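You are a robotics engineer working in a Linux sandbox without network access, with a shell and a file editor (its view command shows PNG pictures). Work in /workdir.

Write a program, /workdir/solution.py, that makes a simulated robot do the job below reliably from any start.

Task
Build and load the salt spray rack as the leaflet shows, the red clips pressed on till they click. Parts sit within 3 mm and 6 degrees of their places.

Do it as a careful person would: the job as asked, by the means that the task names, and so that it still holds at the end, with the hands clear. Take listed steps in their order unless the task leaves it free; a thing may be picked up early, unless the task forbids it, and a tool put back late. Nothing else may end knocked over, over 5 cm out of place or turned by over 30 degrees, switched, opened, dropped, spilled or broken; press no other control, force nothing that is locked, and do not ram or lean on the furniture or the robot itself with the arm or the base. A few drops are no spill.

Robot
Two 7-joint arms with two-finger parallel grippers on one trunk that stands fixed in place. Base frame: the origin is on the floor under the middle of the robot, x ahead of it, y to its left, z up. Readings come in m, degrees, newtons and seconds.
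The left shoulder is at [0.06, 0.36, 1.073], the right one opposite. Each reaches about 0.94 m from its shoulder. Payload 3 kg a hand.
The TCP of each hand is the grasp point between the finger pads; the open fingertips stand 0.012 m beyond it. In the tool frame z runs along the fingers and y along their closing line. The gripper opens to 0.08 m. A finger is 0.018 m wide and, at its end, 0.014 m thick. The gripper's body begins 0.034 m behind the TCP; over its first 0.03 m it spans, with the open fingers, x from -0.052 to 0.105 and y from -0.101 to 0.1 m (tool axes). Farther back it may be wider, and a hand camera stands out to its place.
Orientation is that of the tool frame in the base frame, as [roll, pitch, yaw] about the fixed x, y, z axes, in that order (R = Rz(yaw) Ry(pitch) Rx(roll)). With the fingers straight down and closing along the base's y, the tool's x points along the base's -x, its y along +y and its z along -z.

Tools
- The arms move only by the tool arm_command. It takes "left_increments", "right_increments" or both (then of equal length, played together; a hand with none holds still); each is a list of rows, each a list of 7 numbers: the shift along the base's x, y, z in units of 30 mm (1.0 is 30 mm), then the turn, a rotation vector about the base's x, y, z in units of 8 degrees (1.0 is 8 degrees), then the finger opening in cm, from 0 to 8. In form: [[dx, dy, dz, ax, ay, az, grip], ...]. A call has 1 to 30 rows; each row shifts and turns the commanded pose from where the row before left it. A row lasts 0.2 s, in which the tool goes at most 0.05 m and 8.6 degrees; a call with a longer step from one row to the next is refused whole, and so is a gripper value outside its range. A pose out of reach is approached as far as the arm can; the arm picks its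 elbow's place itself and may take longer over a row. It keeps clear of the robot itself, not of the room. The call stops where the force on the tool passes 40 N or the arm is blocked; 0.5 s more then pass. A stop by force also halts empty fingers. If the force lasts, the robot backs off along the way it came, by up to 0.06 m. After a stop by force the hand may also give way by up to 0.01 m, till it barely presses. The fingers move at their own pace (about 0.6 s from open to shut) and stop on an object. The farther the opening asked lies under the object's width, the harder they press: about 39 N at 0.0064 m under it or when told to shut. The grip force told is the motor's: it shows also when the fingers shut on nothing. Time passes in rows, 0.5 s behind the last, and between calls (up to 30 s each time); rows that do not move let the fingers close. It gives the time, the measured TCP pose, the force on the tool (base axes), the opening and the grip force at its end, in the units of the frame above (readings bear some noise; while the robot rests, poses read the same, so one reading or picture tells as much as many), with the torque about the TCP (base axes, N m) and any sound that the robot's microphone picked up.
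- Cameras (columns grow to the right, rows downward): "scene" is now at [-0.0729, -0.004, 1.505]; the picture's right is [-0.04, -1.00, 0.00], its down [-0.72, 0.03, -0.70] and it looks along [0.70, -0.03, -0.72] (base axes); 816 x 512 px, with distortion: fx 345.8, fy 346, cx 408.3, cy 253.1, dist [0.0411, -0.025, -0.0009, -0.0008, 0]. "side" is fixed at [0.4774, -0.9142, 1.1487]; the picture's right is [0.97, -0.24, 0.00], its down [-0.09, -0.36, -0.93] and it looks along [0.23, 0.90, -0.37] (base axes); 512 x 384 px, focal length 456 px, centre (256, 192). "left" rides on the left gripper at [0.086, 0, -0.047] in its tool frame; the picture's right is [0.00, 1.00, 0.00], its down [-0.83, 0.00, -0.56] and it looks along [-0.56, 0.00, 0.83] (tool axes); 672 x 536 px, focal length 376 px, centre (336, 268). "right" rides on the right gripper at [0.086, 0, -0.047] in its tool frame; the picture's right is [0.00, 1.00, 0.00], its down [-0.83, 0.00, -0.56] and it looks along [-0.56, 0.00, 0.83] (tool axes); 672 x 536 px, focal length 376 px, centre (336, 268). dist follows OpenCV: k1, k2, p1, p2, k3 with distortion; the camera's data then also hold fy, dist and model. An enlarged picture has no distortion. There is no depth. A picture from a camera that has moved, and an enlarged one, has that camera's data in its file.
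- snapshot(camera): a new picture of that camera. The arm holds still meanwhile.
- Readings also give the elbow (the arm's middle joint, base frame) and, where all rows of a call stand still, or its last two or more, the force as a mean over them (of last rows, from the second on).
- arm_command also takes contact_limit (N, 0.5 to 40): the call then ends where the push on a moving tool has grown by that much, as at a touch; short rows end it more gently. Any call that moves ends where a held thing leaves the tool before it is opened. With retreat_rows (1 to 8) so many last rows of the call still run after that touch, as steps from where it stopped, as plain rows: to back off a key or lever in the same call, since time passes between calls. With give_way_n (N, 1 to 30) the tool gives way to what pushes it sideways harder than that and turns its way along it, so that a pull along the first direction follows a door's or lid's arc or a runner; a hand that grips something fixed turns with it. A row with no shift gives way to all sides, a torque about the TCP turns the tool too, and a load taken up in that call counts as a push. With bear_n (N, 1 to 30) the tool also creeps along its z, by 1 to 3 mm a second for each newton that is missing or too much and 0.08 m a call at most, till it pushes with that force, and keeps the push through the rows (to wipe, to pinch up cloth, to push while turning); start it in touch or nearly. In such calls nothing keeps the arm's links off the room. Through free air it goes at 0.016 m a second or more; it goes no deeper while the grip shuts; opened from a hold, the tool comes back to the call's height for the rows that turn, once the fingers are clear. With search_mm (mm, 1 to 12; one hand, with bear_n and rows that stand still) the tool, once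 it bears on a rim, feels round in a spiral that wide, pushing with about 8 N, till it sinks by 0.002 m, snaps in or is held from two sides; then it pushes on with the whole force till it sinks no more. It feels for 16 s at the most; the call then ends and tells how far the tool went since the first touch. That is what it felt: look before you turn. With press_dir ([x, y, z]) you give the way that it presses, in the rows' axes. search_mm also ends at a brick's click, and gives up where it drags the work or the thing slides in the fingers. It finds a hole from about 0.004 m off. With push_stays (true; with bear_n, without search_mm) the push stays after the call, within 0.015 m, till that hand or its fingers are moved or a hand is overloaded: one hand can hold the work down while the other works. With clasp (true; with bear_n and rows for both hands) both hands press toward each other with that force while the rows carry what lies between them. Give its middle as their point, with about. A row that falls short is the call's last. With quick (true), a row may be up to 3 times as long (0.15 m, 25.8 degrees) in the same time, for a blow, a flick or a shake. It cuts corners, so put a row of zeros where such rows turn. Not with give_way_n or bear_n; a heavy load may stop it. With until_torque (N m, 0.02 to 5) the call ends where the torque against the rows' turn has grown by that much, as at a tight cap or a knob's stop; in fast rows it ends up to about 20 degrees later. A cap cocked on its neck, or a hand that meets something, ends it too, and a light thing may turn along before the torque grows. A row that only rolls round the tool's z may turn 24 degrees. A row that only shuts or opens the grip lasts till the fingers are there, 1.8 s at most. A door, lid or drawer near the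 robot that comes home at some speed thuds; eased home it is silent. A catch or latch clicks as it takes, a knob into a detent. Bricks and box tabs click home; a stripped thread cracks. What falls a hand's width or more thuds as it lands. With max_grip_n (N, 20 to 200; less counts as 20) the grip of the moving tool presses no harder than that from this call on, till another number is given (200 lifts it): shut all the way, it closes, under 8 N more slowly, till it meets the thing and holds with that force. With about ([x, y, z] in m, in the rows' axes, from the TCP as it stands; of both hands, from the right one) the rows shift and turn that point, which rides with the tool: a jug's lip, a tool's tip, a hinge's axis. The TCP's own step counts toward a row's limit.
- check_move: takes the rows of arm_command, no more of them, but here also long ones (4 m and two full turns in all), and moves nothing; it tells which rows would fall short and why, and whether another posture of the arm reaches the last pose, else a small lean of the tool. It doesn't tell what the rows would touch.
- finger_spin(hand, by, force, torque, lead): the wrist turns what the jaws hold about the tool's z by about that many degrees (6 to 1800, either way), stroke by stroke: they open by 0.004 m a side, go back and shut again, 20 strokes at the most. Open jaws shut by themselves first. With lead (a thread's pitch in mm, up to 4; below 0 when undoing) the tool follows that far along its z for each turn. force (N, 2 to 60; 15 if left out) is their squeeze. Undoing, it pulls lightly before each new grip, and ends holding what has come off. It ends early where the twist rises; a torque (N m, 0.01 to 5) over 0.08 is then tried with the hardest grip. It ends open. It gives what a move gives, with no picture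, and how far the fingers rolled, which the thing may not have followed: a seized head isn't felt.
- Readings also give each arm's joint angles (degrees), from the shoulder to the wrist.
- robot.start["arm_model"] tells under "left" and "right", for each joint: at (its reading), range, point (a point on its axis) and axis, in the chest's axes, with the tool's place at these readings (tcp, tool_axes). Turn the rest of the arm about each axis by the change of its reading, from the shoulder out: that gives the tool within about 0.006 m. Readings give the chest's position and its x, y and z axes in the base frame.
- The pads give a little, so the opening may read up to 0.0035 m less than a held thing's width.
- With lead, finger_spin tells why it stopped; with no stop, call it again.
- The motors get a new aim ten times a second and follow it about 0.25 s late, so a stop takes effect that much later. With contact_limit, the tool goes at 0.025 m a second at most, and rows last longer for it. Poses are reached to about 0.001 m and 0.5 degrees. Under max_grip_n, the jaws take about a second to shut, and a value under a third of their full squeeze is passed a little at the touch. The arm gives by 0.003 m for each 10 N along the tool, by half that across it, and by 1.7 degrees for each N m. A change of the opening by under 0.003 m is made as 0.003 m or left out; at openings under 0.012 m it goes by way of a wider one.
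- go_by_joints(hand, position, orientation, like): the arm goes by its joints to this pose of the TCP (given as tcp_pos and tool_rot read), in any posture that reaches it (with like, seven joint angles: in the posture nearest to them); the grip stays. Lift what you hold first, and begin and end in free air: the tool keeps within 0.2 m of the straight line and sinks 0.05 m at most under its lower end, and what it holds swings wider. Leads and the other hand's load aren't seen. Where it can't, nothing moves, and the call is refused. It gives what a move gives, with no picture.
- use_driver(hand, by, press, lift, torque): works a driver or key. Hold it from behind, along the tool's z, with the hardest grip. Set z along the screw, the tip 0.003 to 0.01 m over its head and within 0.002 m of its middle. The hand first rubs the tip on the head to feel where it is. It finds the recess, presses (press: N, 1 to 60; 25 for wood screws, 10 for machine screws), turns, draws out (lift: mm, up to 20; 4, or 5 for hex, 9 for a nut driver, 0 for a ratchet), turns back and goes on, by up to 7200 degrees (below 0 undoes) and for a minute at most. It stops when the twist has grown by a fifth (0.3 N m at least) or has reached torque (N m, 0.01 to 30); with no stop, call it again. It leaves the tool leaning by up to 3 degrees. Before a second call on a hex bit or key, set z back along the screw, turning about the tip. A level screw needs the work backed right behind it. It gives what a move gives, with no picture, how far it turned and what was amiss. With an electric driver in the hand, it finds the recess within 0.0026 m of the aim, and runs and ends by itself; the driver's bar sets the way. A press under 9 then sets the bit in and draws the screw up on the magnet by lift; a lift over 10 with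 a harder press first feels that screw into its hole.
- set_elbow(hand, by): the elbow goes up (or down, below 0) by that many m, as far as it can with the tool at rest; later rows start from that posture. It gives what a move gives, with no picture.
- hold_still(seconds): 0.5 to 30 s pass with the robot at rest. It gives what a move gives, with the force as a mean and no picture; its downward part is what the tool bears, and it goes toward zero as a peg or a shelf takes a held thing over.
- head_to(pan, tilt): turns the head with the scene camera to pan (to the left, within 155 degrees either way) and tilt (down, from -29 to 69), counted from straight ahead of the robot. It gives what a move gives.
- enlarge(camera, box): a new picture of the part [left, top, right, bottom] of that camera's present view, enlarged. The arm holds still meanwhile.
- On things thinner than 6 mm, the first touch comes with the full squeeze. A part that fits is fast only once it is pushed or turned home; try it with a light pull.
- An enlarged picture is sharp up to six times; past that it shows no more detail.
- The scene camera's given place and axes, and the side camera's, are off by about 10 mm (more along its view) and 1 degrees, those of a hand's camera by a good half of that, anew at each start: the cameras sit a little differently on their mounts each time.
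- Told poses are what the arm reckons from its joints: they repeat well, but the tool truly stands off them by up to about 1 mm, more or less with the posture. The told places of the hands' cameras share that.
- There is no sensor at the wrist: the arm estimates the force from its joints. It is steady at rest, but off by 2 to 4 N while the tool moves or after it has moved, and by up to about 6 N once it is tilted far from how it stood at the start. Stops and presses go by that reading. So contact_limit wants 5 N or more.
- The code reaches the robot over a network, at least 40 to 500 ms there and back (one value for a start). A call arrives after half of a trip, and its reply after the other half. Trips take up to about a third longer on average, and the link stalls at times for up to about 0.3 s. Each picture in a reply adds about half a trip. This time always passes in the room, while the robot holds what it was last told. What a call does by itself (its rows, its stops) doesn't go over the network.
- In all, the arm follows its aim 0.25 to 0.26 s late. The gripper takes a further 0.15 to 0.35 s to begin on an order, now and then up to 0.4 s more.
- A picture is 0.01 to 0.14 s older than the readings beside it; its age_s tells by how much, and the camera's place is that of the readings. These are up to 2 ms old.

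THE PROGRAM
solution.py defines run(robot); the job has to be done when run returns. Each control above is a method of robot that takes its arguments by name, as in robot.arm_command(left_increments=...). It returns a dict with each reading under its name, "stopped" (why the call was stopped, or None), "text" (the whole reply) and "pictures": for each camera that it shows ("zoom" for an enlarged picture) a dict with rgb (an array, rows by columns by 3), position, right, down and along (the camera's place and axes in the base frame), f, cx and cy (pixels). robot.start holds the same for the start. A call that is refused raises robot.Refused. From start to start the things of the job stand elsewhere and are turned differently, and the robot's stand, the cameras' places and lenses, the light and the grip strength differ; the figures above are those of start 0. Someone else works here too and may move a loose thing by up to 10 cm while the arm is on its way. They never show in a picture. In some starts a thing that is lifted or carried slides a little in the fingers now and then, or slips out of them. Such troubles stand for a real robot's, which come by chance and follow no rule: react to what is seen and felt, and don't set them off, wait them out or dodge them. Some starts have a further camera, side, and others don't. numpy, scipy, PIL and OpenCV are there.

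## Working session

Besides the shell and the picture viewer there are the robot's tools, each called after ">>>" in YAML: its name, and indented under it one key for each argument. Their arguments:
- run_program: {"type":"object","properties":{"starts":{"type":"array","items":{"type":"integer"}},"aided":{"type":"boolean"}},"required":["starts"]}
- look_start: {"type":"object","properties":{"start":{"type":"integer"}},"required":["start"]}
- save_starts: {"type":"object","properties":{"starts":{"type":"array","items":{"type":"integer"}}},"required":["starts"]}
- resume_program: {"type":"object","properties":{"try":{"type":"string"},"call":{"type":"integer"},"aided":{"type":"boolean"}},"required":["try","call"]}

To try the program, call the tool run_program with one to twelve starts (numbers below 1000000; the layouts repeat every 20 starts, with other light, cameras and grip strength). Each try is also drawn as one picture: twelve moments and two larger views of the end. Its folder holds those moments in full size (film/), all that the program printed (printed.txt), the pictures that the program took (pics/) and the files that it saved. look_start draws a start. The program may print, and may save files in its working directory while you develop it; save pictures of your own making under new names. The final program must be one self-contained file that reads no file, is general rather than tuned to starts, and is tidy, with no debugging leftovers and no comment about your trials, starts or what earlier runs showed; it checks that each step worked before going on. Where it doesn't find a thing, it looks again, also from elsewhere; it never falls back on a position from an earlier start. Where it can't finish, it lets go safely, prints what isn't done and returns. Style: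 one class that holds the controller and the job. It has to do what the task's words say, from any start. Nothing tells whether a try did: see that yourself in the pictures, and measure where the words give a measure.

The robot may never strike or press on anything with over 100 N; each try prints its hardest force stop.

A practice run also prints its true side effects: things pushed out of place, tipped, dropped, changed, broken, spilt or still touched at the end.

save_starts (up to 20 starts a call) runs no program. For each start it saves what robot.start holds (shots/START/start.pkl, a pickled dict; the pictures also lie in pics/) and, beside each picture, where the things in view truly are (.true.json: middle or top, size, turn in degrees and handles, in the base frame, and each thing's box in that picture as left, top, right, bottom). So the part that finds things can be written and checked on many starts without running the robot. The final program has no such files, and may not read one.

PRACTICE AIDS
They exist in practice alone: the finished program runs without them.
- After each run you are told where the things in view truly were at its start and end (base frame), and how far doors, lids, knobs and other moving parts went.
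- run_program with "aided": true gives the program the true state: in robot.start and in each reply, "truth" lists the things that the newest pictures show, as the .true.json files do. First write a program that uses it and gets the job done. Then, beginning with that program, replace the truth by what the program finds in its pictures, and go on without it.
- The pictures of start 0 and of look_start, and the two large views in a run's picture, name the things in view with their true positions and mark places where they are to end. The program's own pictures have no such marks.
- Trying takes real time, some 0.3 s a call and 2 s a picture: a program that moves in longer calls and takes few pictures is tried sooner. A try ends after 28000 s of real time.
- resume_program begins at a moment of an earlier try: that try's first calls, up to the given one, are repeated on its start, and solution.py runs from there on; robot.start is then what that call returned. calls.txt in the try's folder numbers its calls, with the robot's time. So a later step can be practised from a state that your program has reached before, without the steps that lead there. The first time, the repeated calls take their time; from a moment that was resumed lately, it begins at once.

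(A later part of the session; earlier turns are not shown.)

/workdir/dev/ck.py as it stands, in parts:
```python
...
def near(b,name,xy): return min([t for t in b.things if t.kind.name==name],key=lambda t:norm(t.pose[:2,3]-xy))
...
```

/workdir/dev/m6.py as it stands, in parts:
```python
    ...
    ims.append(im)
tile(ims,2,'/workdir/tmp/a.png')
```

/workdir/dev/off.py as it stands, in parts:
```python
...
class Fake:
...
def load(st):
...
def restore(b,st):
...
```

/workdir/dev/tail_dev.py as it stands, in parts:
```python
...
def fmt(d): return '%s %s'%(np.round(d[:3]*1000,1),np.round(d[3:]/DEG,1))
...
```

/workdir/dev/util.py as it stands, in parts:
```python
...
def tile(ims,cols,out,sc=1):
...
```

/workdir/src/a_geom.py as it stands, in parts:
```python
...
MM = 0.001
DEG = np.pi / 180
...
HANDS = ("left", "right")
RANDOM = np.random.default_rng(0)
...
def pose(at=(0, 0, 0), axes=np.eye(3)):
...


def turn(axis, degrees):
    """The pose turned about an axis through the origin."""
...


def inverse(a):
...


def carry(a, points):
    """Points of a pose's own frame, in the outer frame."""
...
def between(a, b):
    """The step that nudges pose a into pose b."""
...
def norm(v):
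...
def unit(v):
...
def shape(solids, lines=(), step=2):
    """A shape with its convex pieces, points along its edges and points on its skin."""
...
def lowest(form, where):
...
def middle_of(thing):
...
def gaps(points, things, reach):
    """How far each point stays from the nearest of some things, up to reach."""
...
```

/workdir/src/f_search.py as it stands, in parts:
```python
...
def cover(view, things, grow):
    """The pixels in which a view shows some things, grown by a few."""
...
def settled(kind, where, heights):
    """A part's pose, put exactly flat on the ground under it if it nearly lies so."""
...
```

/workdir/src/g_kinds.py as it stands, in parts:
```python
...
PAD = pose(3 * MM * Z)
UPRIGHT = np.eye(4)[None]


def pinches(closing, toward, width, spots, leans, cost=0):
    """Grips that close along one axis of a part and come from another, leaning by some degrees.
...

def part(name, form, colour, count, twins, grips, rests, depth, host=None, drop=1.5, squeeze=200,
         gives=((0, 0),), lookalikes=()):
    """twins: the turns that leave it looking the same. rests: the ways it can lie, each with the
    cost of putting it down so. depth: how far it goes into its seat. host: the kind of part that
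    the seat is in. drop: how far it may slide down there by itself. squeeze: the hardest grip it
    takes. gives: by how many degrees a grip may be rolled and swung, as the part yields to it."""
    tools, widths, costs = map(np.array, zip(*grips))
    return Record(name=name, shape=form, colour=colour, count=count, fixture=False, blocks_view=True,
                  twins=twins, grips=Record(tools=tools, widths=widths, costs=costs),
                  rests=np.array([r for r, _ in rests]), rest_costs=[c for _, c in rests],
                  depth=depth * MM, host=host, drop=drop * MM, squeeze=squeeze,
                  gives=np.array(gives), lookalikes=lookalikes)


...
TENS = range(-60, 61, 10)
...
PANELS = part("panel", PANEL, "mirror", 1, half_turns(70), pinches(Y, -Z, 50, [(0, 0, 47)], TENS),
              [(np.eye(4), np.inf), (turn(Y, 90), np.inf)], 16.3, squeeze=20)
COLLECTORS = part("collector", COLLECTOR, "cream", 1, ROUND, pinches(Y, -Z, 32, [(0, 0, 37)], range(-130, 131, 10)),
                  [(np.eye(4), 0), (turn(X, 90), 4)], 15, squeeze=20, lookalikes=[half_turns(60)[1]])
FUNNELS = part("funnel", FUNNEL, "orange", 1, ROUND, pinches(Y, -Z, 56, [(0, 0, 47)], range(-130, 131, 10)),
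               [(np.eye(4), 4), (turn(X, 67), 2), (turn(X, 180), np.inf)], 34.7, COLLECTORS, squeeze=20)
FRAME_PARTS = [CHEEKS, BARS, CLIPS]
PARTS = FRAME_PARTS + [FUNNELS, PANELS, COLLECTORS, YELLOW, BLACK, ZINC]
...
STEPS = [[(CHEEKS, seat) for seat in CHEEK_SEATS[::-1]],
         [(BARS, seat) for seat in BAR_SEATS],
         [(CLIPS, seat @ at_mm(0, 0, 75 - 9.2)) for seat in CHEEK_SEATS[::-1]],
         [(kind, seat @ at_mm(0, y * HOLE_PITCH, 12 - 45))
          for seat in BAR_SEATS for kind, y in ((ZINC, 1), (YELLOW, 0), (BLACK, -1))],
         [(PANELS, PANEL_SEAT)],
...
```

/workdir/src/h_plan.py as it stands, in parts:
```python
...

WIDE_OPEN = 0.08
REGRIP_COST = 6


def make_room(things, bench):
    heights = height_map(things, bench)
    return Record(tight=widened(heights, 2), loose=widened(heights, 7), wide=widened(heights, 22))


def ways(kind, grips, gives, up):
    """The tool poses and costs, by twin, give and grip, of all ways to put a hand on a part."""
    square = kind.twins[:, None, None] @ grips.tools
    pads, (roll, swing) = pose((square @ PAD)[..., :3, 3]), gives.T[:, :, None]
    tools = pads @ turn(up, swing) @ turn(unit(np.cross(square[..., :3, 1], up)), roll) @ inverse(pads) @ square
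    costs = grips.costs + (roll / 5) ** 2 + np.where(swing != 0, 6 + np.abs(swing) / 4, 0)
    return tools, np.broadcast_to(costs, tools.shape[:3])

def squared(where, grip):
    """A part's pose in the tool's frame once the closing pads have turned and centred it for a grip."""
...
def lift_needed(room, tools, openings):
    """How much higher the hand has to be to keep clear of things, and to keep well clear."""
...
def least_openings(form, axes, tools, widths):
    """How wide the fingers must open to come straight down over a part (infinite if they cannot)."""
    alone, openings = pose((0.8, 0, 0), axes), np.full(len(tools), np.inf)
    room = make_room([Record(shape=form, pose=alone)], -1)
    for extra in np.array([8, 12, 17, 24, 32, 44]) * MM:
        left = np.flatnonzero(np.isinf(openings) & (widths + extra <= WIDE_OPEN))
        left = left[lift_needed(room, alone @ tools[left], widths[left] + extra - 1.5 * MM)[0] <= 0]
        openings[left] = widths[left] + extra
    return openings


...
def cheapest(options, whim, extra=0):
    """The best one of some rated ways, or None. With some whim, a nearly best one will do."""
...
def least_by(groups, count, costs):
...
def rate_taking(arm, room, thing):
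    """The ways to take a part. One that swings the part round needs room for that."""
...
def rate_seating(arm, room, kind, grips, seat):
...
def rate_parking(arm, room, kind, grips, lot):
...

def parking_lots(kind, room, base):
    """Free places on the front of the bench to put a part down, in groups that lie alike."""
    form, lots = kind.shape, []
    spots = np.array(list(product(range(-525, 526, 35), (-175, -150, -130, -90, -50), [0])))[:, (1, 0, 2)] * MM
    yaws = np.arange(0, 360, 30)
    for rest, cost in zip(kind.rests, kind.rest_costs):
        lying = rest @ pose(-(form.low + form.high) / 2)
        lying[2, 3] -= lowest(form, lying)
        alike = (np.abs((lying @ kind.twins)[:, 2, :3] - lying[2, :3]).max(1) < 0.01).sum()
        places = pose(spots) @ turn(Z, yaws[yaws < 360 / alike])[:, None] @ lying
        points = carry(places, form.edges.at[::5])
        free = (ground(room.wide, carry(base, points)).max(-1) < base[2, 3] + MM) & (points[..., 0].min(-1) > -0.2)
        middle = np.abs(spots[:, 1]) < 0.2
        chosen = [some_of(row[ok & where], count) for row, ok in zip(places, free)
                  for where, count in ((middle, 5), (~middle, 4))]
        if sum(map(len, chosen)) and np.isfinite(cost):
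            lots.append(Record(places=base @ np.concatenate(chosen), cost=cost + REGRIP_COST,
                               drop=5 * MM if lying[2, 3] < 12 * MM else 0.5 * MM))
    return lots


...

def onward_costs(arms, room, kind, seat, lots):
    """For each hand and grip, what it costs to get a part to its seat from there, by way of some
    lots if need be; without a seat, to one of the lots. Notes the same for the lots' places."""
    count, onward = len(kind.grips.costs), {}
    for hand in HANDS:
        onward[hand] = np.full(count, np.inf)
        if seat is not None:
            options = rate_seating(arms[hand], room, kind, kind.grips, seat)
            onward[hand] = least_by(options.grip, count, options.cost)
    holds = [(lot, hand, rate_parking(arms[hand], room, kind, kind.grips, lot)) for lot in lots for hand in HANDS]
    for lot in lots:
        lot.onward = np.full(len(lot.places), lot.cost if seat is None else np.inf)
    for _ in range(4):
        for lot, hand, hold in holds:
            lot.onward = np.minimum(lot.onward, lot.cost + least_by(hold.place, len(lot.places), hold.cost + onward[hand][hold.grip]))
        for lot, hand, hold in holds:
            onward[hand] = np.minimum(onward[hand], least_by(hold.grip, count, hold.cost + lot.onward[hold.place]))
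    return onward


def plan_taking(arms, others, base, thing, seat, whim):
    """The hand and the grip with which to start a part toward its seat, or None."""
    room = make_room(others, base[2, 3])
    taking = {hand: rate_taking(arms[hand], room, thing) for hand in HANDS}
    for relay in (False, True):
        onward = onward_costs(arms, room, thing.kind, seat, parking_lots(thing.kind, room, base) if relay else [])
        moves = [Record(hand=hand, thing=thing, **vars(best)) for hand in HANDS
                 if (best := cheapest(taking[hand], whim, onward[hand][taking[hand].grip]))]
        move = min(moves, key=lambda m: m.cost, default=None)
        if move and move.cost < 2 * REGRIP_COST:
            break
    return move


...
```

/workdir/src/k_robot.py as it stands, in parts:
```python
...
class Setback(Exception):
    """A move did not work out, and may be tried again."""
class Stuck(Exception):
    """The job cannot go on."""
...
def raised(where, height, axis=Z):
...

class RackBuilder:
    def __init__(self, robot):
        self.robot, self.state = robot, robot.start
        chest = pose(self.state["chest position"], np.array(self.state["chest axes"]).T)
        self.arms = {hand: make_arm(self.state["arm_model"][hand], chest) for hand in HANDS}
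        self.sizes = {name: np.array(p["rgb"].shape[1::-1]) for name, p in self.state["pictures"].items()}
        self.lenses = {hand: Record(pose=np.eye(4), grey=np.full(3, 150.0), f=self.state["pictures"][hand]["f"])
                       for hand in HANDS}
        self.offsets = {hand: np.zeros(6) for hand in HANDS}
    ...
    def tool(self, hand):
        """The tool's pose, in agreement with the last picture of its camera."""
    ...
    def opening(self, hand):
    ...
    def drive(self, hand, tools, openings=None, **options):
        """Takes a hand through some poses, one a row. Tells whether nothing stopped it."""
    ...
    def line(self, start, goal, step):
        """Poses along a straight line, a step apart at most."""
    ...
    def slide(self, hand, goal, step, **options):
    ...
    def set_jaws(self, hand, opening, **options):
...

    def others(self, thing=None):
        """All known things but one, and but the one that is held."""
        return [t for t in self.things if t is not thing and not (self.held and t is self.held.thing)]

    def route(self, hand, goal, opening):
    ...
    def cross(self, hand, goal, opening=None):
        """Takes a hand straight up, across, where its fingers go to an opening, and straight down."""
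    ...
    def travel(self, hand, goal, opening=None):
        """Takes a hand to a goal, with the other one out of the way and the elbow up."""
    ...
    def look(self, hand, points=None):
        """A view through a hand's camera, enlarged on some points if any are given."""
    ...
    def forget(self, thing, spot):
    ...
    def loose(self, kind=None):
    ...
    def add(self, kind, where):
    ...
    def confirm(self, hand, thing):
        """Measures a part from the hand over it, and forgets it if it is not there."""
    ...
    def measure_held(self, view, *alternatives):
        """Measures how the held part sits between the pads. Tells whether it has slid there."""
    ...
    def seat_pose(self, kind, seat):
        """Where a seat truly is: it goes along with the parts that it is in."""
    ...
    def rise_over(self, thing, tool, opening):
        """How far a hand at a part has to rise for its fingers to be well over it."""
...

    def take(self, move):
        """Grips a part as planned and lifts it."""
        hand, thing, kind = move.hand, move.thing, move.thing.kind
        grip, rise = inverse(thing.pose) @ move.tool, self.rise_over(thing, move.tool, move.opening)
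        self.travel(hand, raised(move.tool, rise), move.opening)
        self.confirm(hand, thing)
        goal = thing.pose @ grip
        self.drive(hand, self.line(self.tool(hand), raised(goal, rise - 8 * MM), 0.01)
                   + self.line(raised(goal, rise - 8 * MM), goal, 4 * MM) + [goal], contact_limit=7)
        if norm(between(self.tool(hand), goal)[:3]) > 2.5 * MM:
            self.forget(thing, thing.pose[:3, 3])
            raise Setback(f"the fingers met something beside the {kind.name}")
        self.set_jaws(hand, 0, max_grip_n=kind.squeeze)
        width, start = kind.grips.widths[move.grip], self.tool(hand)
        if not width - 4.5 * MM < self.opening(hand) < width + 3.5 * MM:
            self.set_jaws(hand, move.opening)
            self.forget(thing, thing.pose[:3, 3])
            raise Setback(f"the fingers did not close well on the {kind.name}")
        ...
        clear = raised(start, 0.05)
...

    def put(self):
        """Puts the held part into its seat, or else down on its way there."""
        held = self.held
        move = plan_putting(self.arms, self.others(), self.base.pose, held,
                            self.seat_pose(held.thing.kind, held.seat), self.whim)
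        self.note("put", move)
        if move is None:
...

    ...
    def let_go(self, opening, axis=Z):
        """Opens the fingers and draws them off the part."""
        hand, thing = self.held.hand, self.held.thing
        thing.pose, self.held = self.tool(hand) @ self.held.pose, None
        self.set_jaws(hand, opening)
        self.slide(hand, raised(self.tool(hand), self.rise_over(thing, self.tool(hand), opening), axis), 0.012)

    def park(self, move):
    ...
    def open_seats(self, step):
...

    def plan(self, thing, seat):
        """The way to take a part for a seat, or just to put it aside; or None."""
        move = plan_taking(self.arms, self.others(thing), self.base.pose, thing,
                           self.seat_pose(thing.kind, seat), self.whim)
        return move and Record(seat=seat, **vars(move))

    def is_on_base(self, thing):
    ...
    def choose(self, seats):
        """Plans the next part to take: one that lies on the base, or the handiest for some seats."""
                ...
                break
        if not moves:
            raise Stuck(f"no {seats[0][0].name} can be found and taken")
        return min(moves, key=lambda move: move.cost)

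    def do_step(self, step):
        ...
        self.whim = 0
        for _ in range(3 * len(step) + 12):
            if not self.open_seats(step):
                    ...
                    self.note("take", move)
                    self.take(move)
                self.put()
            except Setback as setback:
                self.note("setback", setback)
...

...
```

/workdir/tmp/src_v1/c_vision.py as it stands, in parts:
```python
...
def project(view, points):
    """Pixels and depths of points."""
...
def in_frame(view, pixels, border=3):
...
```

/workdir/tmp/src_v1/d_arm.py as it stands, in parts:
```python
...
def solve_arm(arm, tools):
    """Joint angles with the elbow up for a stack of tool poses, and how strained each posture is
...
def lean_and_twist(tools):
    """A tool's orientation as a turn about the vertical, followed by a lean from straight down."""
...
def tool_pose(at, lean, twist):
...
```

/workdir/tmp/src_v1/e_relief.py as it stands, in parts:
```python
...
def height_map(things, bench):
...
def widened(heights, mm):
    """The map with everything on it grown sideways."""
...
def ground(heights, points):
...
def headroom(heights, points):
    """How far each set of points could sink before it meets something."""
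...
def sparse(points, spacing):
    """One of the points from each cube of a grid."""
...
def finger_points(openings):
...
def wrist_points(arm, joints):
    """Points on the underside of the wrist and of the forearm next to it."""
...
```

```bash
cd /workdir && cp -r src tmp/src_v2 && python - <<'E'
import re
p='src/h_plan.py'; s=open(p).read()
s=s.replace('''WIDE_OPEN = 0.08
REGRIP_COST = 6


def make_room(things, bench):
    heights = height_map(things, bench)
    return Record(tight=widened(heights, 2), loose=widened(heights, 7), wide=widened(heights, 22))
''','''WIDE_OPEN = 0.08
REGRIP_COST = 6
BENCH_FRONT, BENCH_SIDE = 0.22, 0.6


def make_room(things, base):
    """Maps of the heights of some things on the bench, as they are and with growing margins."""
    heights = height_map(things, base[2, 3])
    return Record(base=base, bare=heights, tight=widened(heights, 2), loose=widened(heights, 7), wide=widened(heights, 22))


def brink(base, points):
    """The risk that a part which falls at some points leaves the bench: 1 at its edge."""
    x, y, _ = np.moveaxis(carry(inverse(base), points), -1, 0)
    return np.exp(-np.minimum(BENCH_FRONT + x, BENCH_SIDE - np.abs(y)) / 0.05)
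''')
s=s.replace('''make_room([Record(shape=form, pose=alone)], -1)''','''make_room([Record(shape=form, pose=alone)], pose(-Z))''')
a=s.index('def parking_lots'); b=s.index('def onward_costs')
s=s[:a]+'''def parking_lots(arms, room, thing, seat):
    """Good free places on the bench to put a part down on its way to a seat, in groups that lie
    alike. Without a seat they are well away from where the part lay."""
    kind, form, base, lots = thing.kind, thing.shape, room.base, []
    spots = np.array(list(product(range(-180, 150, 15), range(-540, 541, 20), [0]))) * MM
    at, yaws = carry(base, spots), np.arange(0, 360, 30)
    apart = norm(at - middle_of(thing))
    detour = 12 * np.exp(-(apart / 0.1) ** 2) + apart if seat is None else 2 * (apart + norm(at - seat[:3, 3]))
    far = [(np.maximum(0, norm((at - arm.points[0])[:, :2]) - 0.62) / 0.07) ** 2 for arm in arms.values()]
    for rest, rest_cost in zip(kind.rests, kind.rest_costs):
        lying = rest @ pose(-(form.low + form.high) / 2)
        lying[2, 3] -= lowest(form, lying)
        alike = (np.abs((lying @ kind.twins)[:, 2, :3] - lying[2, :3]).max(1) < 0.01).sum()
        places = base @ pose(spots) @ turn(Z, yaws[yaws < 360 / alike])[:, None] @ lying
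        points = carry(places, sparse(form.edges.at, 10 * MM))
        floor = ground(room.bare, points).min(-1)
        places[..., 2, 3] += floor - base[2, 3]
        costs = REGRIP_COST + rest_cost + detour + 8 * brink(base, points).max(-1) \\
            + 1.5 * (ground(room.wide, points).max(-1) > floor + MM) + (floor > base[2, 3] + MM)
        costs[(ground(room.loose, points).max(-1) > floor + MM) | (floor > base[2, 3] + 10 * MM)] = np.inf
        chosen = sorted({(i, k) for i, row in enumerate(costs) for strain in (*far, sum(far))
                         for k in spread_out(at, row + strain, 4)})
        if chosen:
            chosen = tuple(np.transpose(chosen))
            lots.append(Record(places=places[chosen], costs=costs[chosen],
                               drop=5 * MM if lying[2, 3] < 12 * MM else 0.5 * MM))
    return lots


def spread_out(spots, costs, count):
    """Yields the indices of some cheap spots that are not next to each other."""
    for _ in range(count):
        if np.isfinite(costs.min()):
            yield costs.argmin()
            costs = np.where(norm(spots - spots[costs.argmin()]) < 0.06, np.inf, costs)


'''+s[b:]
s=s.replace("np.full(len(lot.places), lot.cost if seat is None else np.inf)","lot.costs + (0 if seat is None else np.inf)")
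s=s.replace("lot.cost + least_by(","lot.costs + least_by(")
a=s.index('def plan_taking')
s=s[:a]+'''def plan_taking(arms, room, thing, seat, whim):
    """The hand and the grip with which to start a part toward its seat, or None."""
    taking = {hand: rate_taking(arms[hand], room, thing) for hand in HANDS}
    for relay in (False, True):
        onward = onward_costs(arms, room, thing.kind, seat, parking_lots(arms, room, thing, seat) if relay else [])
        moves = [Record(hand=hand, thing=thing, **vars(best)) for hand in HANDS
                 if (best := cheapest(taking[hand], whim, onward[hand][taking[hand].grip]))]
        move = min(moves, key=lambda m: m.cost, default=None)
        if move and move.cost < 2 * REGRIP_COST or not any(np.isfinite(t.cost).any() for t in taking.values()):
            break
    return move


def plan_putting(arms, room, held, seat, whim):
    """Where and how to put down a held part: in its seat, or at a place on its way there. Or None."""
    kind, arm = held.thing.kind, arms[held.hand]
    grip = Record(tools=inverse(held.pose)[None], widths=np.array([held.width]), costs=np.zeros(1))
    moves = []
    if seat is not None and (best := cheapest(rate_seating(arm, room, kind, grip, seat), whim)):
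        moves.append(Record(seated=True, goal=seat, **vars(best)))
    if not moves or moves[0].cost > 2 * REGRIP_COST:
        lots = parking_lots(arms, room, held.thing, seat)
        onward_costs(arms, room, kind, seat, lots)
        for lot in lots:
            options = rate_parking(arm, room, kind, grip, lot)
            if best := cheapest(options, whim, np.minimum(lot.onward, 99 + lot.costs)[options.place]):
                moves.append(Record(seated=False, goal=lot.places[best.place], **vars(best)))
    return min(moves, key=lambda m: m.cost, default=None)


def plan_shove(arms, others, base, thing, whim):
    """A stroke of the shut fingers that pushes a part to where it has more room, or tips it over
    if it is tall. Or None."""
    count, room, full = 6000, make_room(others, base), make_room([*others, thing], base)
    skin = carry(thing.pose, thing.shape.skin)
    upper = skin[skin[:, 2] > skin[:, 2].max() - 5 * MM]
    spots = upper[RANDOM.integers(len(upper), size=count)]
    heading, lean = turn(Z, RANDOM.uniform(0, 360, (2, count)))[..., :3, 0]
    tools = tool_pose(np.zeros(3), lean * RANDOM.uniform(0, 50 * DEG, (count, 1)), RANDOM.uniform(-np.pi, np.pi, count))
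    fingers = carry(tools, finger_points(0))
    tips = fingers[np.arange(count), fingers[..., 2].argmin(1)]
    tools[:, :3, 3] = spots - tips - 4 * MM * Z
    strokes = pose(np.array([-0.03, -0.01, 0.01, 0.025])[:, None, None] * heading) @ tools
    fits = np.flatnonzero((lift_needed(full, strokes[0], 0)[0] <= 0) & (lift_needed(room, strokes, 0)[0] <= 0).all(0))
    strokes, heading, spots = strokes[:, fits], heading[fits], spots[fits]
    swept = skin[:100] + np.array([0.01, 0.02, 0.04])[:, None, None, None] * heading[:, None]
    cost = 60 * (ground(room.loose, swept) > swept[..., 2] + 1.5 * MM).mean((0, 2)) + 12 * brink(base, swept[-1]).max(-1) \\
        + 100 * np.abs(np.cross(heading, spots - middle_of(thing))[:, 2])
    moves = []
    for hand, arm in arms.items() if len(fits) else ():
        strain = 0
        for tools in strokes[0], strokes[-1]:
            joints, more = solve_arm(arm, tools)
            strain = strain + np.where(headroom(room.wide, wrist_points(arm, joints)) > 5 * MM, more, np.inf)
        if best := cheapest(Record(cost=cost + strain, tool=strokes[0], end=strokes[-1]), whim):
            moves.append(Record(hand=hand, thing=thing, **vars(best)))
    return min(moves, key=lambda m: m.cost, default=None)
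'''
open(p,'w').write(s)

p='src/k_robot.py'; s=open(p).read()
s=s.replace('''        move = plan_putting(self.arms, self.others(), self.base.pose, held,
                            self.seat_pose(held.thing.kind, held.seat), self.whim)''','''        move = plan_putting(self.arms, make_room(self.others(), self.base.pose), held,
                            self.seat_pose(held.thing.kind, held.seat), self.whim)''')
s=s.replace('''    def plan(self, thing, seat):
        """The way to take a part for a seat, or just to put it aside; or None."""
        move = plan_taking(self.arms, self.others(thing), self.base.pose, thing,
                           self.seat_pose(thing.kind, seat), self.whim)
        return move and Record(seat=seat, **vars(move))
''','''    def plan(self, thing, seat, gone=()):
        """The way to take a part for a seat, or just to put it aside, were some things gone; or None."""
        room = make_room(self.others(thing, *gone), self.base.pose)
        move = plan_taking(self.arms, room, thing, self.seat_pose(thing.kind, seat), self.whim)
        return move and Record(seat=seat, act=self.swing if move.give[1] else self.take, **vars(move))

    def plan_clearing(self, thing, seat):
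        """For a part that no hand can take: a move that puts a neighbour aside, else a shove; or None."""
        points = carry(thing.pose, thing.shape.edges.at)
        apart = [(gaps(points, [t], 0.12).min(), t) for t in self.loose() if t is not thing]
        neighbours = [t for gap, t in sorted(apart, key=lambda a: a[0]) if gap < 0.12]
        if self.plan(thing, seat, neighbours):
            culprits = (t for t in neighbours if self.plan(thing, seat, [t]))
            for neighbour in chain(culprits, neighbours[:2]):
                if move := self.plan(neighbour, None):
                    return move
        move = plan_shove(self.arms, self.others(thing), self.base.pose, thing, self.whim)
        return move and Record(act=self.shove, **vars(move))
''')
s=s.replace('''    def others(self, thing=None):
        """All known things but one, and but the one that is held."""
        return [t for t in self.things if t is not thing and not (self.held and t is self.held.thing)]
''','''    def others(self, *some):
        """All known things but some, and but the one that is held."""
        return [t for t in self.things if not any(t is s for s in (*some, self.held and self.held.thing))]
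''')
s=s.replace('''        if not moves:
            raise Stuck(f"no {seats[0][0].name} can be found and taken")
        return min(moves, key=lambda move: move.cost)
''','''        if moves:
            return min(moves, key=lambda move: move.cost)
        for kind, seat in seats:
            for thing in self.loose(kind):
                if move := self.plan_clearing(thing, seat):
                    return move
        raise Stuck(f"no {seats[0][0].name} can be found and taken")
''')
open(p,'w').write(s)
E
cat > dev/p1.py <<'E'
from off import *
def light(st):
    d=pickle.load(open(f'/workdir/shots/{st}/start.pkl','rb'))
    b=RackBuilder(Fake(d)); restore(b,st); b.bench=b.base.pose[2,3]
    H=height_map([t for t in b.things if t.kind.fixture],b.bench)
    for t in b.things:
        if not t.kind.fixture: t.pose=settled(t.kind,t.pose,H)
    return b
def desc(p):
    return 'c%.0f l%.0f%s%s'%(p.cost,norm(lean_and_twist(p.tool)[0])/DEG,' give%s'%p.give if p.give.any() else '',' lift%.0f'%(p.lift*1000) if p.lift>0.001 else '')
def rel(b,p): return '(%d,%d)'%tuple(np.round(carry(inverse(b.base.pose),p)[:2]*1000))
def simulate(b,limit=12,steps=STEPS):
    """plays the job's planning without a robot"""
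    b.search=lambda kind:None
    for step in steps:
        for n in range(4*len(step)+4):
            seats=b.open_seats(step)
            if not seats: break
            t0=time.process_time()
            try: p=b.choose(seats)
            except Stuck as e:
                print('  NO PLAN',e,[np.round(t.pose[:3,3],3) for k,s in seats[:1] for t in b.loose(k)],flush=True)
                k,s=seats[0]
                if not b.loose(k): b.add(k,np.eye(4))
                t=b.loose(k)[0]; t.pose=b.base.pose@s; t.seat=s; continue
            t=p.thing; k=t.kind
            if p.act.__name__=='shove':
                d=(p.end-p.tool)[:3,3]; print('  SHOVE',k.name,p.hand,rel(b,middle_of(t)),'c%.0f'%p.cost,np.round(unit(d),1)); t.pose=pose(unit(d)*0.03)@t.pose; continue
            txt='%s %s up%.1f %s'%(p.hand[0],rel(b,middle_of(t)),t.pose[2,2],desc(p))
            if p.act.__name__=='swing':
                pv=pose((p.tool@PAD)[:3,3]); t.pose=pv@turn(Z,p.give[1])@inverse(pv)@t.pose; print('  SWING',k.name,txt); continue
            tw=t.pose@k.twins[p.twin]
            inhand=inverse(pose(Z*p.lift)@tw@k.grips.tools[p.grip])@tw
            if p.give[0] and not p.give[1]: inhand=inverse(p.tool)@tw
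            held=Record(hand=p.hand,thing=t,pose=inhand,width=k.grips.widths[p.grip])
            q=plan_putting(b.arms,make_room(b.others(t),b.base.pose),held,None if p.seat is None else b.base.pose@p.seat,0)
            if not q: print('  NO PUT',k.name,txt); break
            t.pose=q.goal
            txt+=' -> %s %s'%('seat' if q.seated else 'park%s up%.1f'%(rel(b,middle_of(t)),q.goal[2,2]),desc(q))
            if q.seated: t.seat=p.seat
            if p.cost>limit or q.cost>limit or not q.seated: print('  %-7s'%k.name[:7],txt,'(%.0fs)'%(time.process_time()-t0),flush=True)
        else: print('  LOOP',step[0][0].name)
if __name__=='__main__':
  for st in map(int,sys.argv[1:]):
    b=light(st); print('start',st); simulate(b)
E
python - <<'E'
p='/workdir/src/k_robot.py'; s=open(p).read()
a=s.index('    def take(self, move):'); b=s.index('    def put(self):')
s=s[:a]+'''    def reach_for(self, move):
        """Puts the open fingers round a part as planned."""
        hand, thing = move.hand, move.thing
        grip, rise = inverse(thing.pose) @ move.tool, self.rise_over(thing, move.tool, move.opening)
        self.travel(hand, raised(move.tool, rise), move.opening)
        self.confirm(hand, thing)
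        goal = thing.pose @ grip
        self.drive(hand, self.line(self.tool(hand), raised(goal, rise - 8 * MM), 0.01)
                   + self.line(raised(goal, rise - 8 * MM), goal, 4 * MM) + [goal], contact_limit=7)
        if norm(between(self.tool(hand), goal)[:3]) > 2.5 * MM:
            self.forget(thing, thing.pose[:3, 3])
            raise Setback(f"the fingers met something beside the {thing.kind.name}")

    def draw_off(self, hand, thing, opening, axis=Z):
        """Opens the fingers and draws them off a part."""
        self.set_jaws(hand, opening)
        self.slide(hand, raised(self.tool(hand), self.rise_over(thing, self.tool(hand), opening), axis), 0.012)

    def swing(self, move):
        """Turns a part where it lies, by closing the fingers on it askew."""
        self.reach_for(move)
        self.set_jaws(move.hand, 0, max_grip_n=GENTLE_GRIP)
        self.draw_off(move.hand, move.thing, move.opening)
        self.forget(move.thing, middle_of(move.thing))

    def shove(self, move):
        """Pushes a part along with the shut fingers."""
        hand, back = move.hand, unit((move.tool - move.end)[:3, 3])
        self.travel(hand, raised(move.tool, 0.03), 0)
        if self.slide(hand, move.tool, 4 * MM, contact_limit=7):
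            self.slide(hand, move.end, 4 * MM, contact_limit=8)
            self.slide(hand, raised(self.tool(hand), 5 * MM, back), 5 * MM)
        self.draw_off(hand, move.thing, 0)
        self.forget(move.thing, middle_of(move.thing))

    def take(self, move):
        """Grips a part as planned and lifts it."""
        hand, thing, kind = move.hand, move.thing, move.thing.kind
        self.reach_for(move)
        self.set_jaws(hand, 0, max_grip_n=kind.squeeze)
        width, start = kind.grips.widths[move.grip], self.tool(hand)
        if not width - 4.5 * MM < self.opening(hand) < width + 3.5 * MM:
            self.set_jaws(hand, move.opening)
            self.forget(thing, thing.pose[:3, 3])
            raise Setback(f"the fingers did not close well on the {kind.name}")
        as_it_lay, pinch = inverse(start) @ thing.pose, kind.twins[move.twin] @ kind.grips.tools[move.grip]
        self.held = Record(hand=hand, thing=thing, seat=move.seat, width=width, pose=squared(as_it_lay, pinch),
                           origin=Record(tool=start, opening=move.opening))
        clear = raised(start, 0.05)
        if not self.drive(hand, self.line(start, raised(start, 0.02), 5 * MM)
                          + self.line(raised(start, 0.02), clear, 0.015) + [clear] * 2):
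            raise Setback(f"the {kind.name} did not come up")
        self.measure_held(self.look(hand), *[as_it_lay] * bool(move.give[0]))

'''+s[b:]
s=s.replace('''        """Opens the fingers and draws them off the part."""
        hand, thing = self.held.hand, self.held.thing
        thing.pose, self.held = self.tool(hand) @ self.held.pose, None
        self.set_jaws(hand, opening)
        self.slide(hand, raised(self.tool(hand), self.rise_over(thing, self.tool(hand), opening), axis), 0.012)
''','''        hand, thing = self.held.hand, self.held.thing
        thing.pose, self.held = self.tool(hand) @ self.held.pose, None
        self.draw_off(hand, thing, opening, axis)
''')
s=s.replace('''                    self.take(move)
                self.put()
''','''                    move.act(move)
                if self.held:
                    self.put()
''').replace("range(3 * len(step) + 12)","range(4 * len(step) + 14)")
open(p,'w').write(s)
p='/workdir/src/g_kinds.py'; s=open(p).read()
s=s.replace("squeeze=20)","squeeze=GENTLE_GRIP)").replace("squeeze=20,","squeeze=GENTLE_GRIP,").replace("squeeze=200","squeeze=FULL_GRIP")
s=s.replace("UPRIGHT = np.eye(4)[None]\n","UPRIGHT = np.eye(4)[None]\nGENTLE_GRIP, FULL_GRIP = 20, 200\n")
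open(p,'w').write(s)
E
cd dev; export OMP_NUM_THREADS=1; (python p1.py 1 2 3 7 > ../tmp/p_a.txt 2>&1 &) ; python p1.py 18 14 13 0 > ../tmp/p_b.txt 2>&1; sleep 45; cat ../tmp/p_a.txt ../tmp/p_b.txt
```

```text
start 1
  bar     l (137,331) up1.0 c52 l21 give[-8  0] lift4 -> park(-180,-40) up1.0 c19 l21 (3s)
  clip    l (-131,437) up-0.0 c20 l40 give[-4  0] -> park(-15,460) up0.0 c18 l50 (28s)
  clip    l (-161,105) up-0.0 c21 l40 -> park(-150,-20) up-0.0 c19 l50 (11s)
  funnel  r (115,-247) up0.4 c18 l19 lift4 -> park(-15,-200) up0.4 c12 l13 (5s)
start 2
  bar     l (78,275) up1.0 c20 l13 give[8 0] -> park(-150,-40) up1.0 c19 l13 lift4 (4s)
  clip    l (-170,121) up-0.0 c19 l40 -> park(-135,420) up0.0 c17 l50 (29s)
  clip    l (-185,249) up-0.0 c20 l40 -> park(-135,420) up0.0 c17 l50 (11s)
  yellow  l (-119,-122) up0.1 c20 l28 lift1 -> seat c12 l60 lift33 (5s)
start 3
  clip    r (-141,181) up-0.0 c22 l40 -> park(-45,-400) up0.0 c19 l50 (10s)
  funnel  r (83,-227) up1.0 c11 l0 -> park(-45,-420) up1.0 c11 l0 (10s)
  black b r (122,-280) up0.1 c35 l11 lift2 -> park(-135,-80) up0.1 c26 l11 (5s)
  black b l (-135,-80) up0.1 c16 l37 lift1 -> seat c9 l50 lift29 (3s)
start 7
  clip    l (-85,399) up-1.0 c20 l41 give[-4  0] lift4 -> park(-45,420) up0.0 c16 l50 (28s)
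  clip    l (-178,108) up-0.0 c21 l40 -> park(-90,460) up0.0 c16 l50 (11s)
start 18
  yellow  r (-24,-132) up0.2 c12 l8 -> park(-75,-440) up0.1 c8 l16 (5s)
  bar     l (-3,247) up1.0 c11 l0 -> park(-135,20) up1.0 c11 l0 (6s)
  SWING bar l (108,239) up0.9 c62 l51 give[-12  45] lift3
  bar     l (175,264) up0.9 c39 l50 give[-24   0] lift4 -> seat c5 l54 (2s)
  clip    l (-169,165) up-0.2 c20 l45 give[4 0] -> park(-75,420) up-0.0 c16 l40 (27s)
  clip    l (-1,415) up-0.0 c24 l30 lift5 -> park(-135,-40) up0.0 c19 l60 (10s)
  yellow  r (-75,-440) up0.1 c13 l46 -> seat c7 l40 lift29 (3s)
start 14
  SWING bar l (145,277) up1.0 c32 l30 give[  4 -45] lift3
  clip    r (-155,127) up-0.0 c20 l40 -> park(-150,80) up0.0 c18 l50 (26s)
  clip    l (-182,225) up0.2 c20 l46 -> park(-120,500) up0.0 c16 l40 (10s)
  zinc bo r (25,-324) up1.0 c18 l0 -> park(-135,0) up1.0 c18 l0 (5s)
  SHOVE funnel right (102,-303) c0 [0.1 1.  0. ]
  SHOVE funnel right (105,-273) c0 [0.4 0.9 0. ]
  SHOVE funnel right (118,-246) c0 [-0.3  0.9  0. ]
  SHOVE funnel right (108,-218) c0 [ 0.2 -1.   0. ]
  SHOVE funnel right (113,-247) c0 [ 0.3 -1.   0. ]
  SHOVE funnel right (121,-276) c0 [-0.1  1.   0. ]
  SHOVE funnel right (116,-247) c0 [-0.  1.  0.]
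  SHOVE funnel right (116,-217) c1 [-0. -1.  0.]
  LOOP funnel
start 13
  SWING bar l (162,216) up1.0 c23 l40 give[-4 15] lift2
  bar     l (179,220) up1.0 c14 l40 give[-4  0] lift2 -> seat c2 l40 give[4 0] (2s)
  clip    l (-160,77) up0.0 c20 l40 -> park(-75,460) up-0.0 c16 l50 (24s)
  clip    l (63,257) up0.0 c22 l30 lift5 -> park(-105,400) up0.0 c17 l60 (9s)
  SWING black bolt r (45,-409) up0.1 c37 l28 give[  0 -45] lift4
  black b r (47,-410) up0.1 c19 l28 lift1 -> seat c11 l60 lift31 (2s)
start 0
  clip    l (148,282) up0.0 c26 l40 lift1 -> park(-90,460) up-0.0 c17 l50 (26s)
  clip    l (-77,181) up0.0 c26 l0 -> park(-90,420) up-0.0 c26 l0 (10s)
  clip    l (-90,420) up-0.0 c17 l40 -> park(-90,460) up0.0 c16 l50 (9s)
  zinc bo r (-127,-403) up0.1 c17 l46 -> seat c8 l40 lift30 (3s)
```

```bash
cd /workdir/dev && cat > m7.py <<'E'
from ck import *
ims=[]
for a in sys.argv[1:]:
    st,name,x,y=a.split(':'); b,views=load(int(st)); bb=light(int(st))
    t=near(bb,name,carry(bb.base.pose,(float(x)/1000,float(y)/1000,0))[:2]); c=middle_of(t)
    sc=[]
    for v in views:
        uv,dep=project(v,c)
        if in_frame(v,uv,90) and not cover(v,v.fingers,30)[int(uv[1]),int(uv[0])]: sc.append((dep,len(sc),v,uv))
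    for dep,_,v,uv in sorted(sc)[:2]:
        r=int(0.13*v.f/dep); im=cv2.getRectSubPix(v.raw[...,::-1].copy(),(2*r,2*r),tuple(map(float,uv))); im=cv2.resize(im,(400,400),interpolation=cv2.INTER_CUBIC)
        cv2.putText(im,a,(5,20),0,0.6,(0,255,255),2); ims.append(im)
tile(ims,4,'/workdir/tmp/a.png')
E
OMP_NUM_THREADS=1 python m7.py 1:bar:137:331 18:bar:108:239 14:funnel:102:-303 1:funnel:115:-247
```

```text
(no output)
```

View /workdir/tmp/a.png

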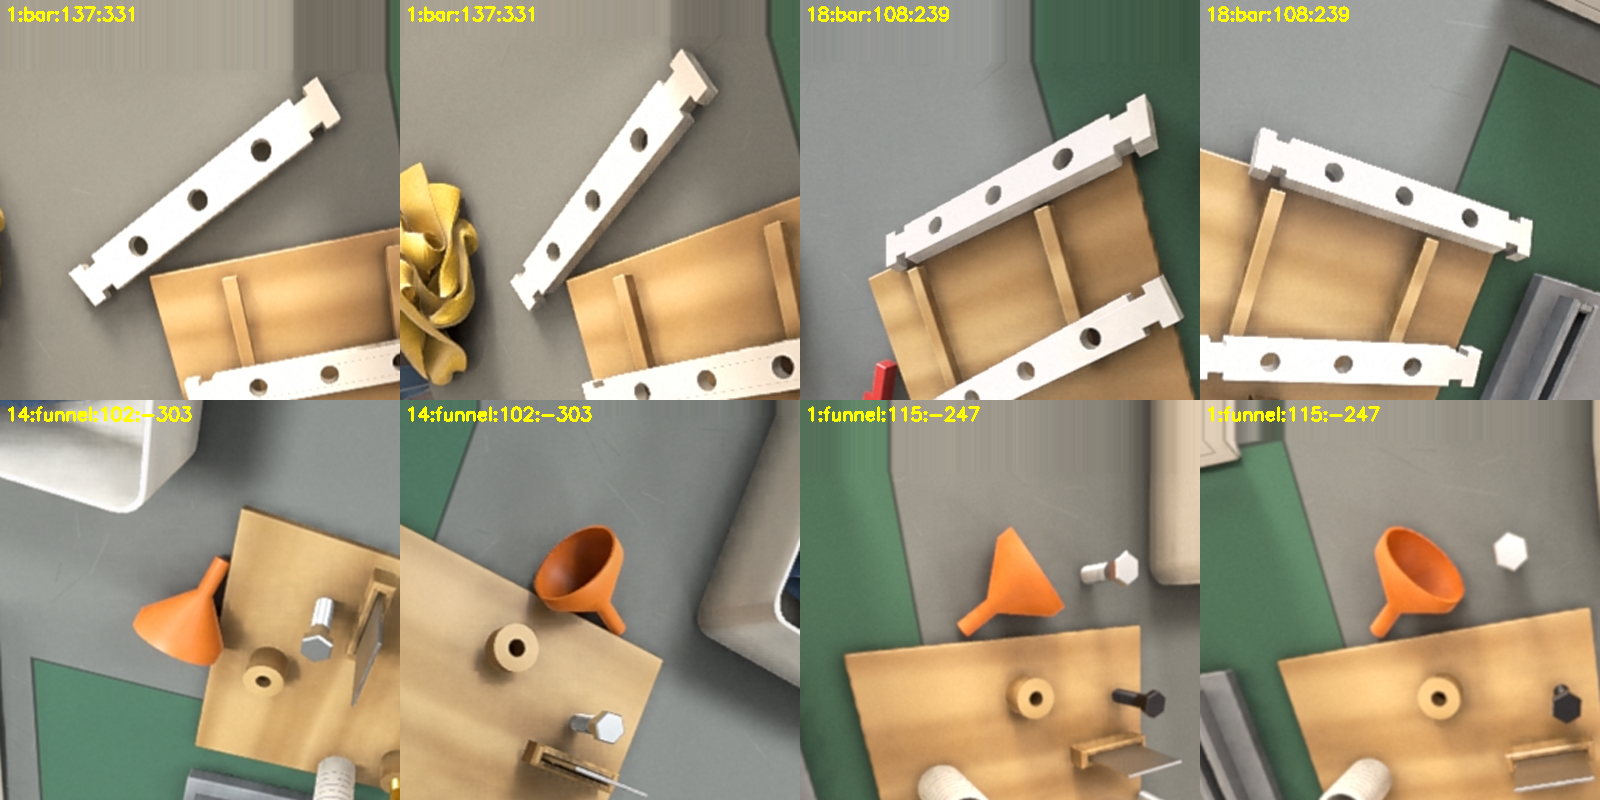

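```bash
cd /workdir && python - <<'E'
p='src/h_plan.py'; s=open(p).read()
a=s.index('def plan_shove')
s=s[:a]+'''def pushed(thing, spots, strokes):
    """Where a part gets to when it is pushed along the bench at some spots by some strokes."""
    middle = middle_of(thing)
    spread = (norm((carry(thing.pose, thing.shape.skin) - middle)[:, :2]) ** 2).mean()
    lever = np.cross(spots - middle, unit(strokes))[:, 2]
    shift = strokes / (1 + lever ** 2 / spread)[:, None]
    return pose(middle + shift) @ turn(Z, norm(shift) * lever / spread / DEG) @ pose(-middle) @ thing.pose


def plan_shove(arms, others, base, thing, whim):
    """A stroke of the shut fingers that pushes or tips a part so that it is easier to take. Or None."""
    count, room, full = 4000, make_room(others, base), make_room([*others, thing], base)
    skin = carry(thing.pose, thing.shape.skin)
    upper = skin[skin[:, 2] > skin[:, 2].max() - max(4 * MM, 0.4 * np.ptp(skin[:, 2]))]
    spots = upper[RANDOM.integers(len(upper), size=count)]
    heading, lean = turn(Z, RANDOM.uniform(0, 360, (2, count)))[..., :3, 0]
    tools = tool_pose(np.zeros(3), lean * RANDOM.uniform(0, 50 * DEG, (count, 1)), RANDOM.uniform(-np.pi, np.pi, count))
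    fingers = carry(tools, finger_points(0))
    tools[:, :3, 3] = spots - fingers[np.arange(count), fingers[..., 2].argmin(1)] - 5 * MM * Z
    strokes = heading * RANDOM.uniform(0.01, 0.06, (count, 1))
    paths = pose(np.linspace(-0.035 * heading, strokes, 6)) @ tools
    free = np.max([lift_needed(full, paths[0], 0)[0], *(lift_needed(room, p, 0)[0] for p in paths)], 0) <= 0
    paths, spots, strokes = paths[:, free], spots[free], strokes[free]
    if not free.any():
        return None
    results = [pushed(thing, spots, share * (strokes + 0.01 * unit(strokes))) for share in (0.3, 0.6, 1)]
    swept = carry(np.array(results), thing.shape.skin[:100])
    risk = 100 * (ground(room.loose, swept) > swept[..., 2] + 2 * MM).mean((0, 2)) + 12 * brink(base, swept[-1]).max(-1)
    moves = []
    for hand, arm in arms.items():
        costs = risk
        for tools in paths[0], paths[-1]:
            joints, strain = solve_arm(arm, tools)
            costs = costs + np.where(headroom(room.wide, wrist_points(arm, joints)) > 5 * MM, strain / 2, np.inf)
        options = Record(cost=costs, tool=paths[0], end=paths[-1], result=results[-1])
        moves += [Record(hand=hand, thing=thing, **vars(best)) for _ in range(12) if (best := cheapest(options, 12))]
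    for move in moves:
        after = Record(kind=thing.kind, shape=thing.shape, pose=move.result)
        move.cost += whim * RANDOM.random() + min(rate_taking(arm, room, after).cost.min(initial=60) for arm in arms.values())
    return min(moves, key=lambda m: m.cost, default=None)
'''
open(p,'w').write(s)
p='src/g_kinds.py'; s=open(p).read()
s=s.replace('''ROUND, pinches(Y, -Z, 56, [(0, 0, 47)], range(-130, 131, 10)),
''','''ROUND, pinches(Y, -Z, 56, [(0, 0, 47)], range(-130, 131, 10))
               + pinches(Y, X, 10, [(3.5, 0, 12)], TENS, 4),
''')
open(p,'w').write(s)
p='src/k_robot.py'; s=open(p).read()
s=s.replace('''        if moves:
            return min(moves, key=lambda move: move.cost)
        for kind, seat in seats:
            for thing in self.loose(kind):
                if move := self.plan_clearing(thing, seat):
                    return move
        raise Stuck(f"no {seats[0][0].name} can be found and taken")
''','''        best = min(moves, key=lambda move: move.cost, default=None)
        if best and best.cost < HARD_COST:
            return best
        wanted = [(best.thing, best.seat)] if best else [(t, seat) for kind, seat in seats for t in self.loose(kind)]
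        for move in chain((self.plan_clearing(thing, seat) for thing, seat in wanted), [best]):
            if move:
                return move
        raise Stuck(f"no {seats[0][0].name} can be found and taken")
''')
s=s.replace('''        """For a part that no hand can take: a move that puts a neighbour aside, else a shove; or None."""
''','''        """For a part that is hard to take: a move that puts a neighbour aside, else a shove; or None."""
''')
s=s.replace('''        if self.plan(thing, seat, neighbours):
            culprits = (t for t in neighbours if self.plan(thing, seat, [t]))
''','''        if neighbours and is_easy(self.plan(thing, seat, neighbours)):
            culprits = (t for t in neighbours if is_easy(self.plan(thing, seat, [t])))
''').replace('''                if move := self.plan(neighbour, None):
''','''                if is_easy(move := self.plan(neighbour, None)):
''').replace("if best and best.cost < HARD_COST:","if is_easy(best):")
s=s.replace('''class RackBuilder:''','''def is_easy(move):
    return move is not None and move.cost < 45


class RackBuilder:''')
open(p,'w').write(s)
p='dev/p1.py'; s=open(p).read()
s=s.replace("np.round(unit(d),1)); t.pose=pose(unit(d)*0.03)@t.pose; continue","np.round(d*1000),fmt(between(t.pose,p.result)),'l%.0f (%.0fs)'%(norm(lean_and_twist(p.tool)[0])/DEG,time.process_time()-t0),flush=True); t.pose=p.result; continue")
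s=s.replace("def rel(b,p)","def fmt(d): return '%s %s'%(np.round(d[:2]*1000),np.round(d[5]/DEG))\ndef rel(b,p)")
s=s.replace("simulate(b)\n","simulate(b,steps=[s for i,s in enumerate(STEPS) if i!=2] if os.environ.get('NOCLIP') else STEPS)\n")
open(p,'w').write(s)
E
cd dev; export OMP_NUM_THREADS=1 NOCLIP=1; (python p1.py 1 3 6 9 11 16 > ../tmp/p_a.txt 2>&1 &) ; python p1.py 18 14 13 5 8 12 > ../tmp/p_b.txt 2>&1; sleep 5; cat ../tmp/p_a.txt ../tmp/p_b.txt
```

```text
start 1
  SHOVE bar left (137,331) c61 [ 15. -83.   0.] [ 11. -59.] 2.0 l35 (5s)
  NO PLAN no bar can be found and taken [array([0.938, 0.172, 0.739])]
  funnel  r (115,-247) up0.4 c18 l19 lift4 -> park(-15,-200) up0.4 c12 l13 (5s)
start 3
  funnel  r (83,-227) up1.0 c11 l0 -> park(-45,-420) up1.0 c11 l0 (12s)
  black b r (122,-280) up0.1 c32 l4 -> park(-135,-80) up0.1 c24 l4 (6s)
  black b r (-135,-80) up0.1 c13 l46 -> seat c7 l40 lift29 (3s)
start 6
start 9
  bar     l (92,292) up-0.9 c43 l37 give[-8  0] -> seat c6 l41 lift2 (2s)
start 11
  SWING bar l (118,323) up1.0 c22 l28 give[ 0 45]
  zinc bo r (-104,-401) up0.1 c31 l4 -> park(-135,-100) up0.1 c25 l4 (8s)
  zinc bo l (-135,-100) up0.1 c14 l36 -> seat c8 l50 lift29 (6s)
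  SWING yellow bolt r (-51,-143) up-0.2 c39 l10 give[  0 -15]
  yellow  r (-52,-143) up-0.2 c28 l10 -> park(-75,-420) up0.1 c22 l4 (4s)
  yellow  r (-75,-420) up0.1 c13 l46 -> seat c7 l40 lift29 (3s)
start 16
  collect r (-38,-123) up0.5 c11 l24 lift2 -> park(-75,-460) up1.0 c8 l40 (3s)
  SHOVE bar left (114,301) c61 [ 22. -80.   0.] [ 15. -56.] -0.0 l42 (4s)
  SHOVE bar left (129,245) c60 [47. 39.  0.] [15. 13.] -16.0 l43 (2s)
  NO PLAN no bar can be found and taken [array([0.933, 0.208, 0.745])]
start 18
  yellow  r (-24,-132) up0.2 c12 l8 -> park(-75,-440) up0.1 c8 l16 (5s)
  bar     l (-3,247) up1.0 c11 l0 -> park(-135,20) up1.0 c11 l0 (6s)
  SWING bar l (108,239) up0.9 c62 l51 give[-12  45] lift3
  bar     l (175,264) up0.9 c39 l50 give[-24   0] lift4 -> seat c5 l54 (2s)
  yellow  r (-75,-440) up0.1 c13 l46 -> seat c7 l40 lift29 (3s)
start 14
  SWING bar l (145,277) up1.0 c32 l30 give[  4 -45] lift3
  zinc bo r (25,-324) up1.0 c17 l0 -> park(-135,0) up1.0 c17 l0 (5s)
  SHOVE funnel right (102,-303) c4 [-2. 92.  0.] [-22.  67.] -68.0 l33 (2s)
  funnel  r (101,-260) up0.4 c17 l33 -> park(-15,-420) up0.4 c13 l33 (5s)
start 13
  SWING bar l (162,216) up1.0 c23 l40 give[-4 15] lift2
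  bar     l (179,220) up1.0 c14 l40 give[-4  0] lift2 -> seat c2 l40 give[4 0] (2s)
  SWING black bolt r (45,-409) up0.1 c34 l36 give[  0 -45]
  black b r (47,-409) up0.1 c17 l47 lift2 -> seat c7 l40 lift29 (2s)
start 5
  collect r (-11,-121) up0.6 c8 l33 -> park(-45,-420) up1.0 c7 l20 (3s)
start 8
  yellow  r (-84,-142) up-0.1 c18 l35 lift5 -> park(-45,-420) up0.1 c8 l19 (5s)
  yellow  r (-45,-420) up0.1 c16 l36 -> seat c9 l50 lift29 (2s)
start 12
  zinc bo l (-205,-238) up0.1 c15 l36 -> seat c9 l50 lift29 (3s)
```

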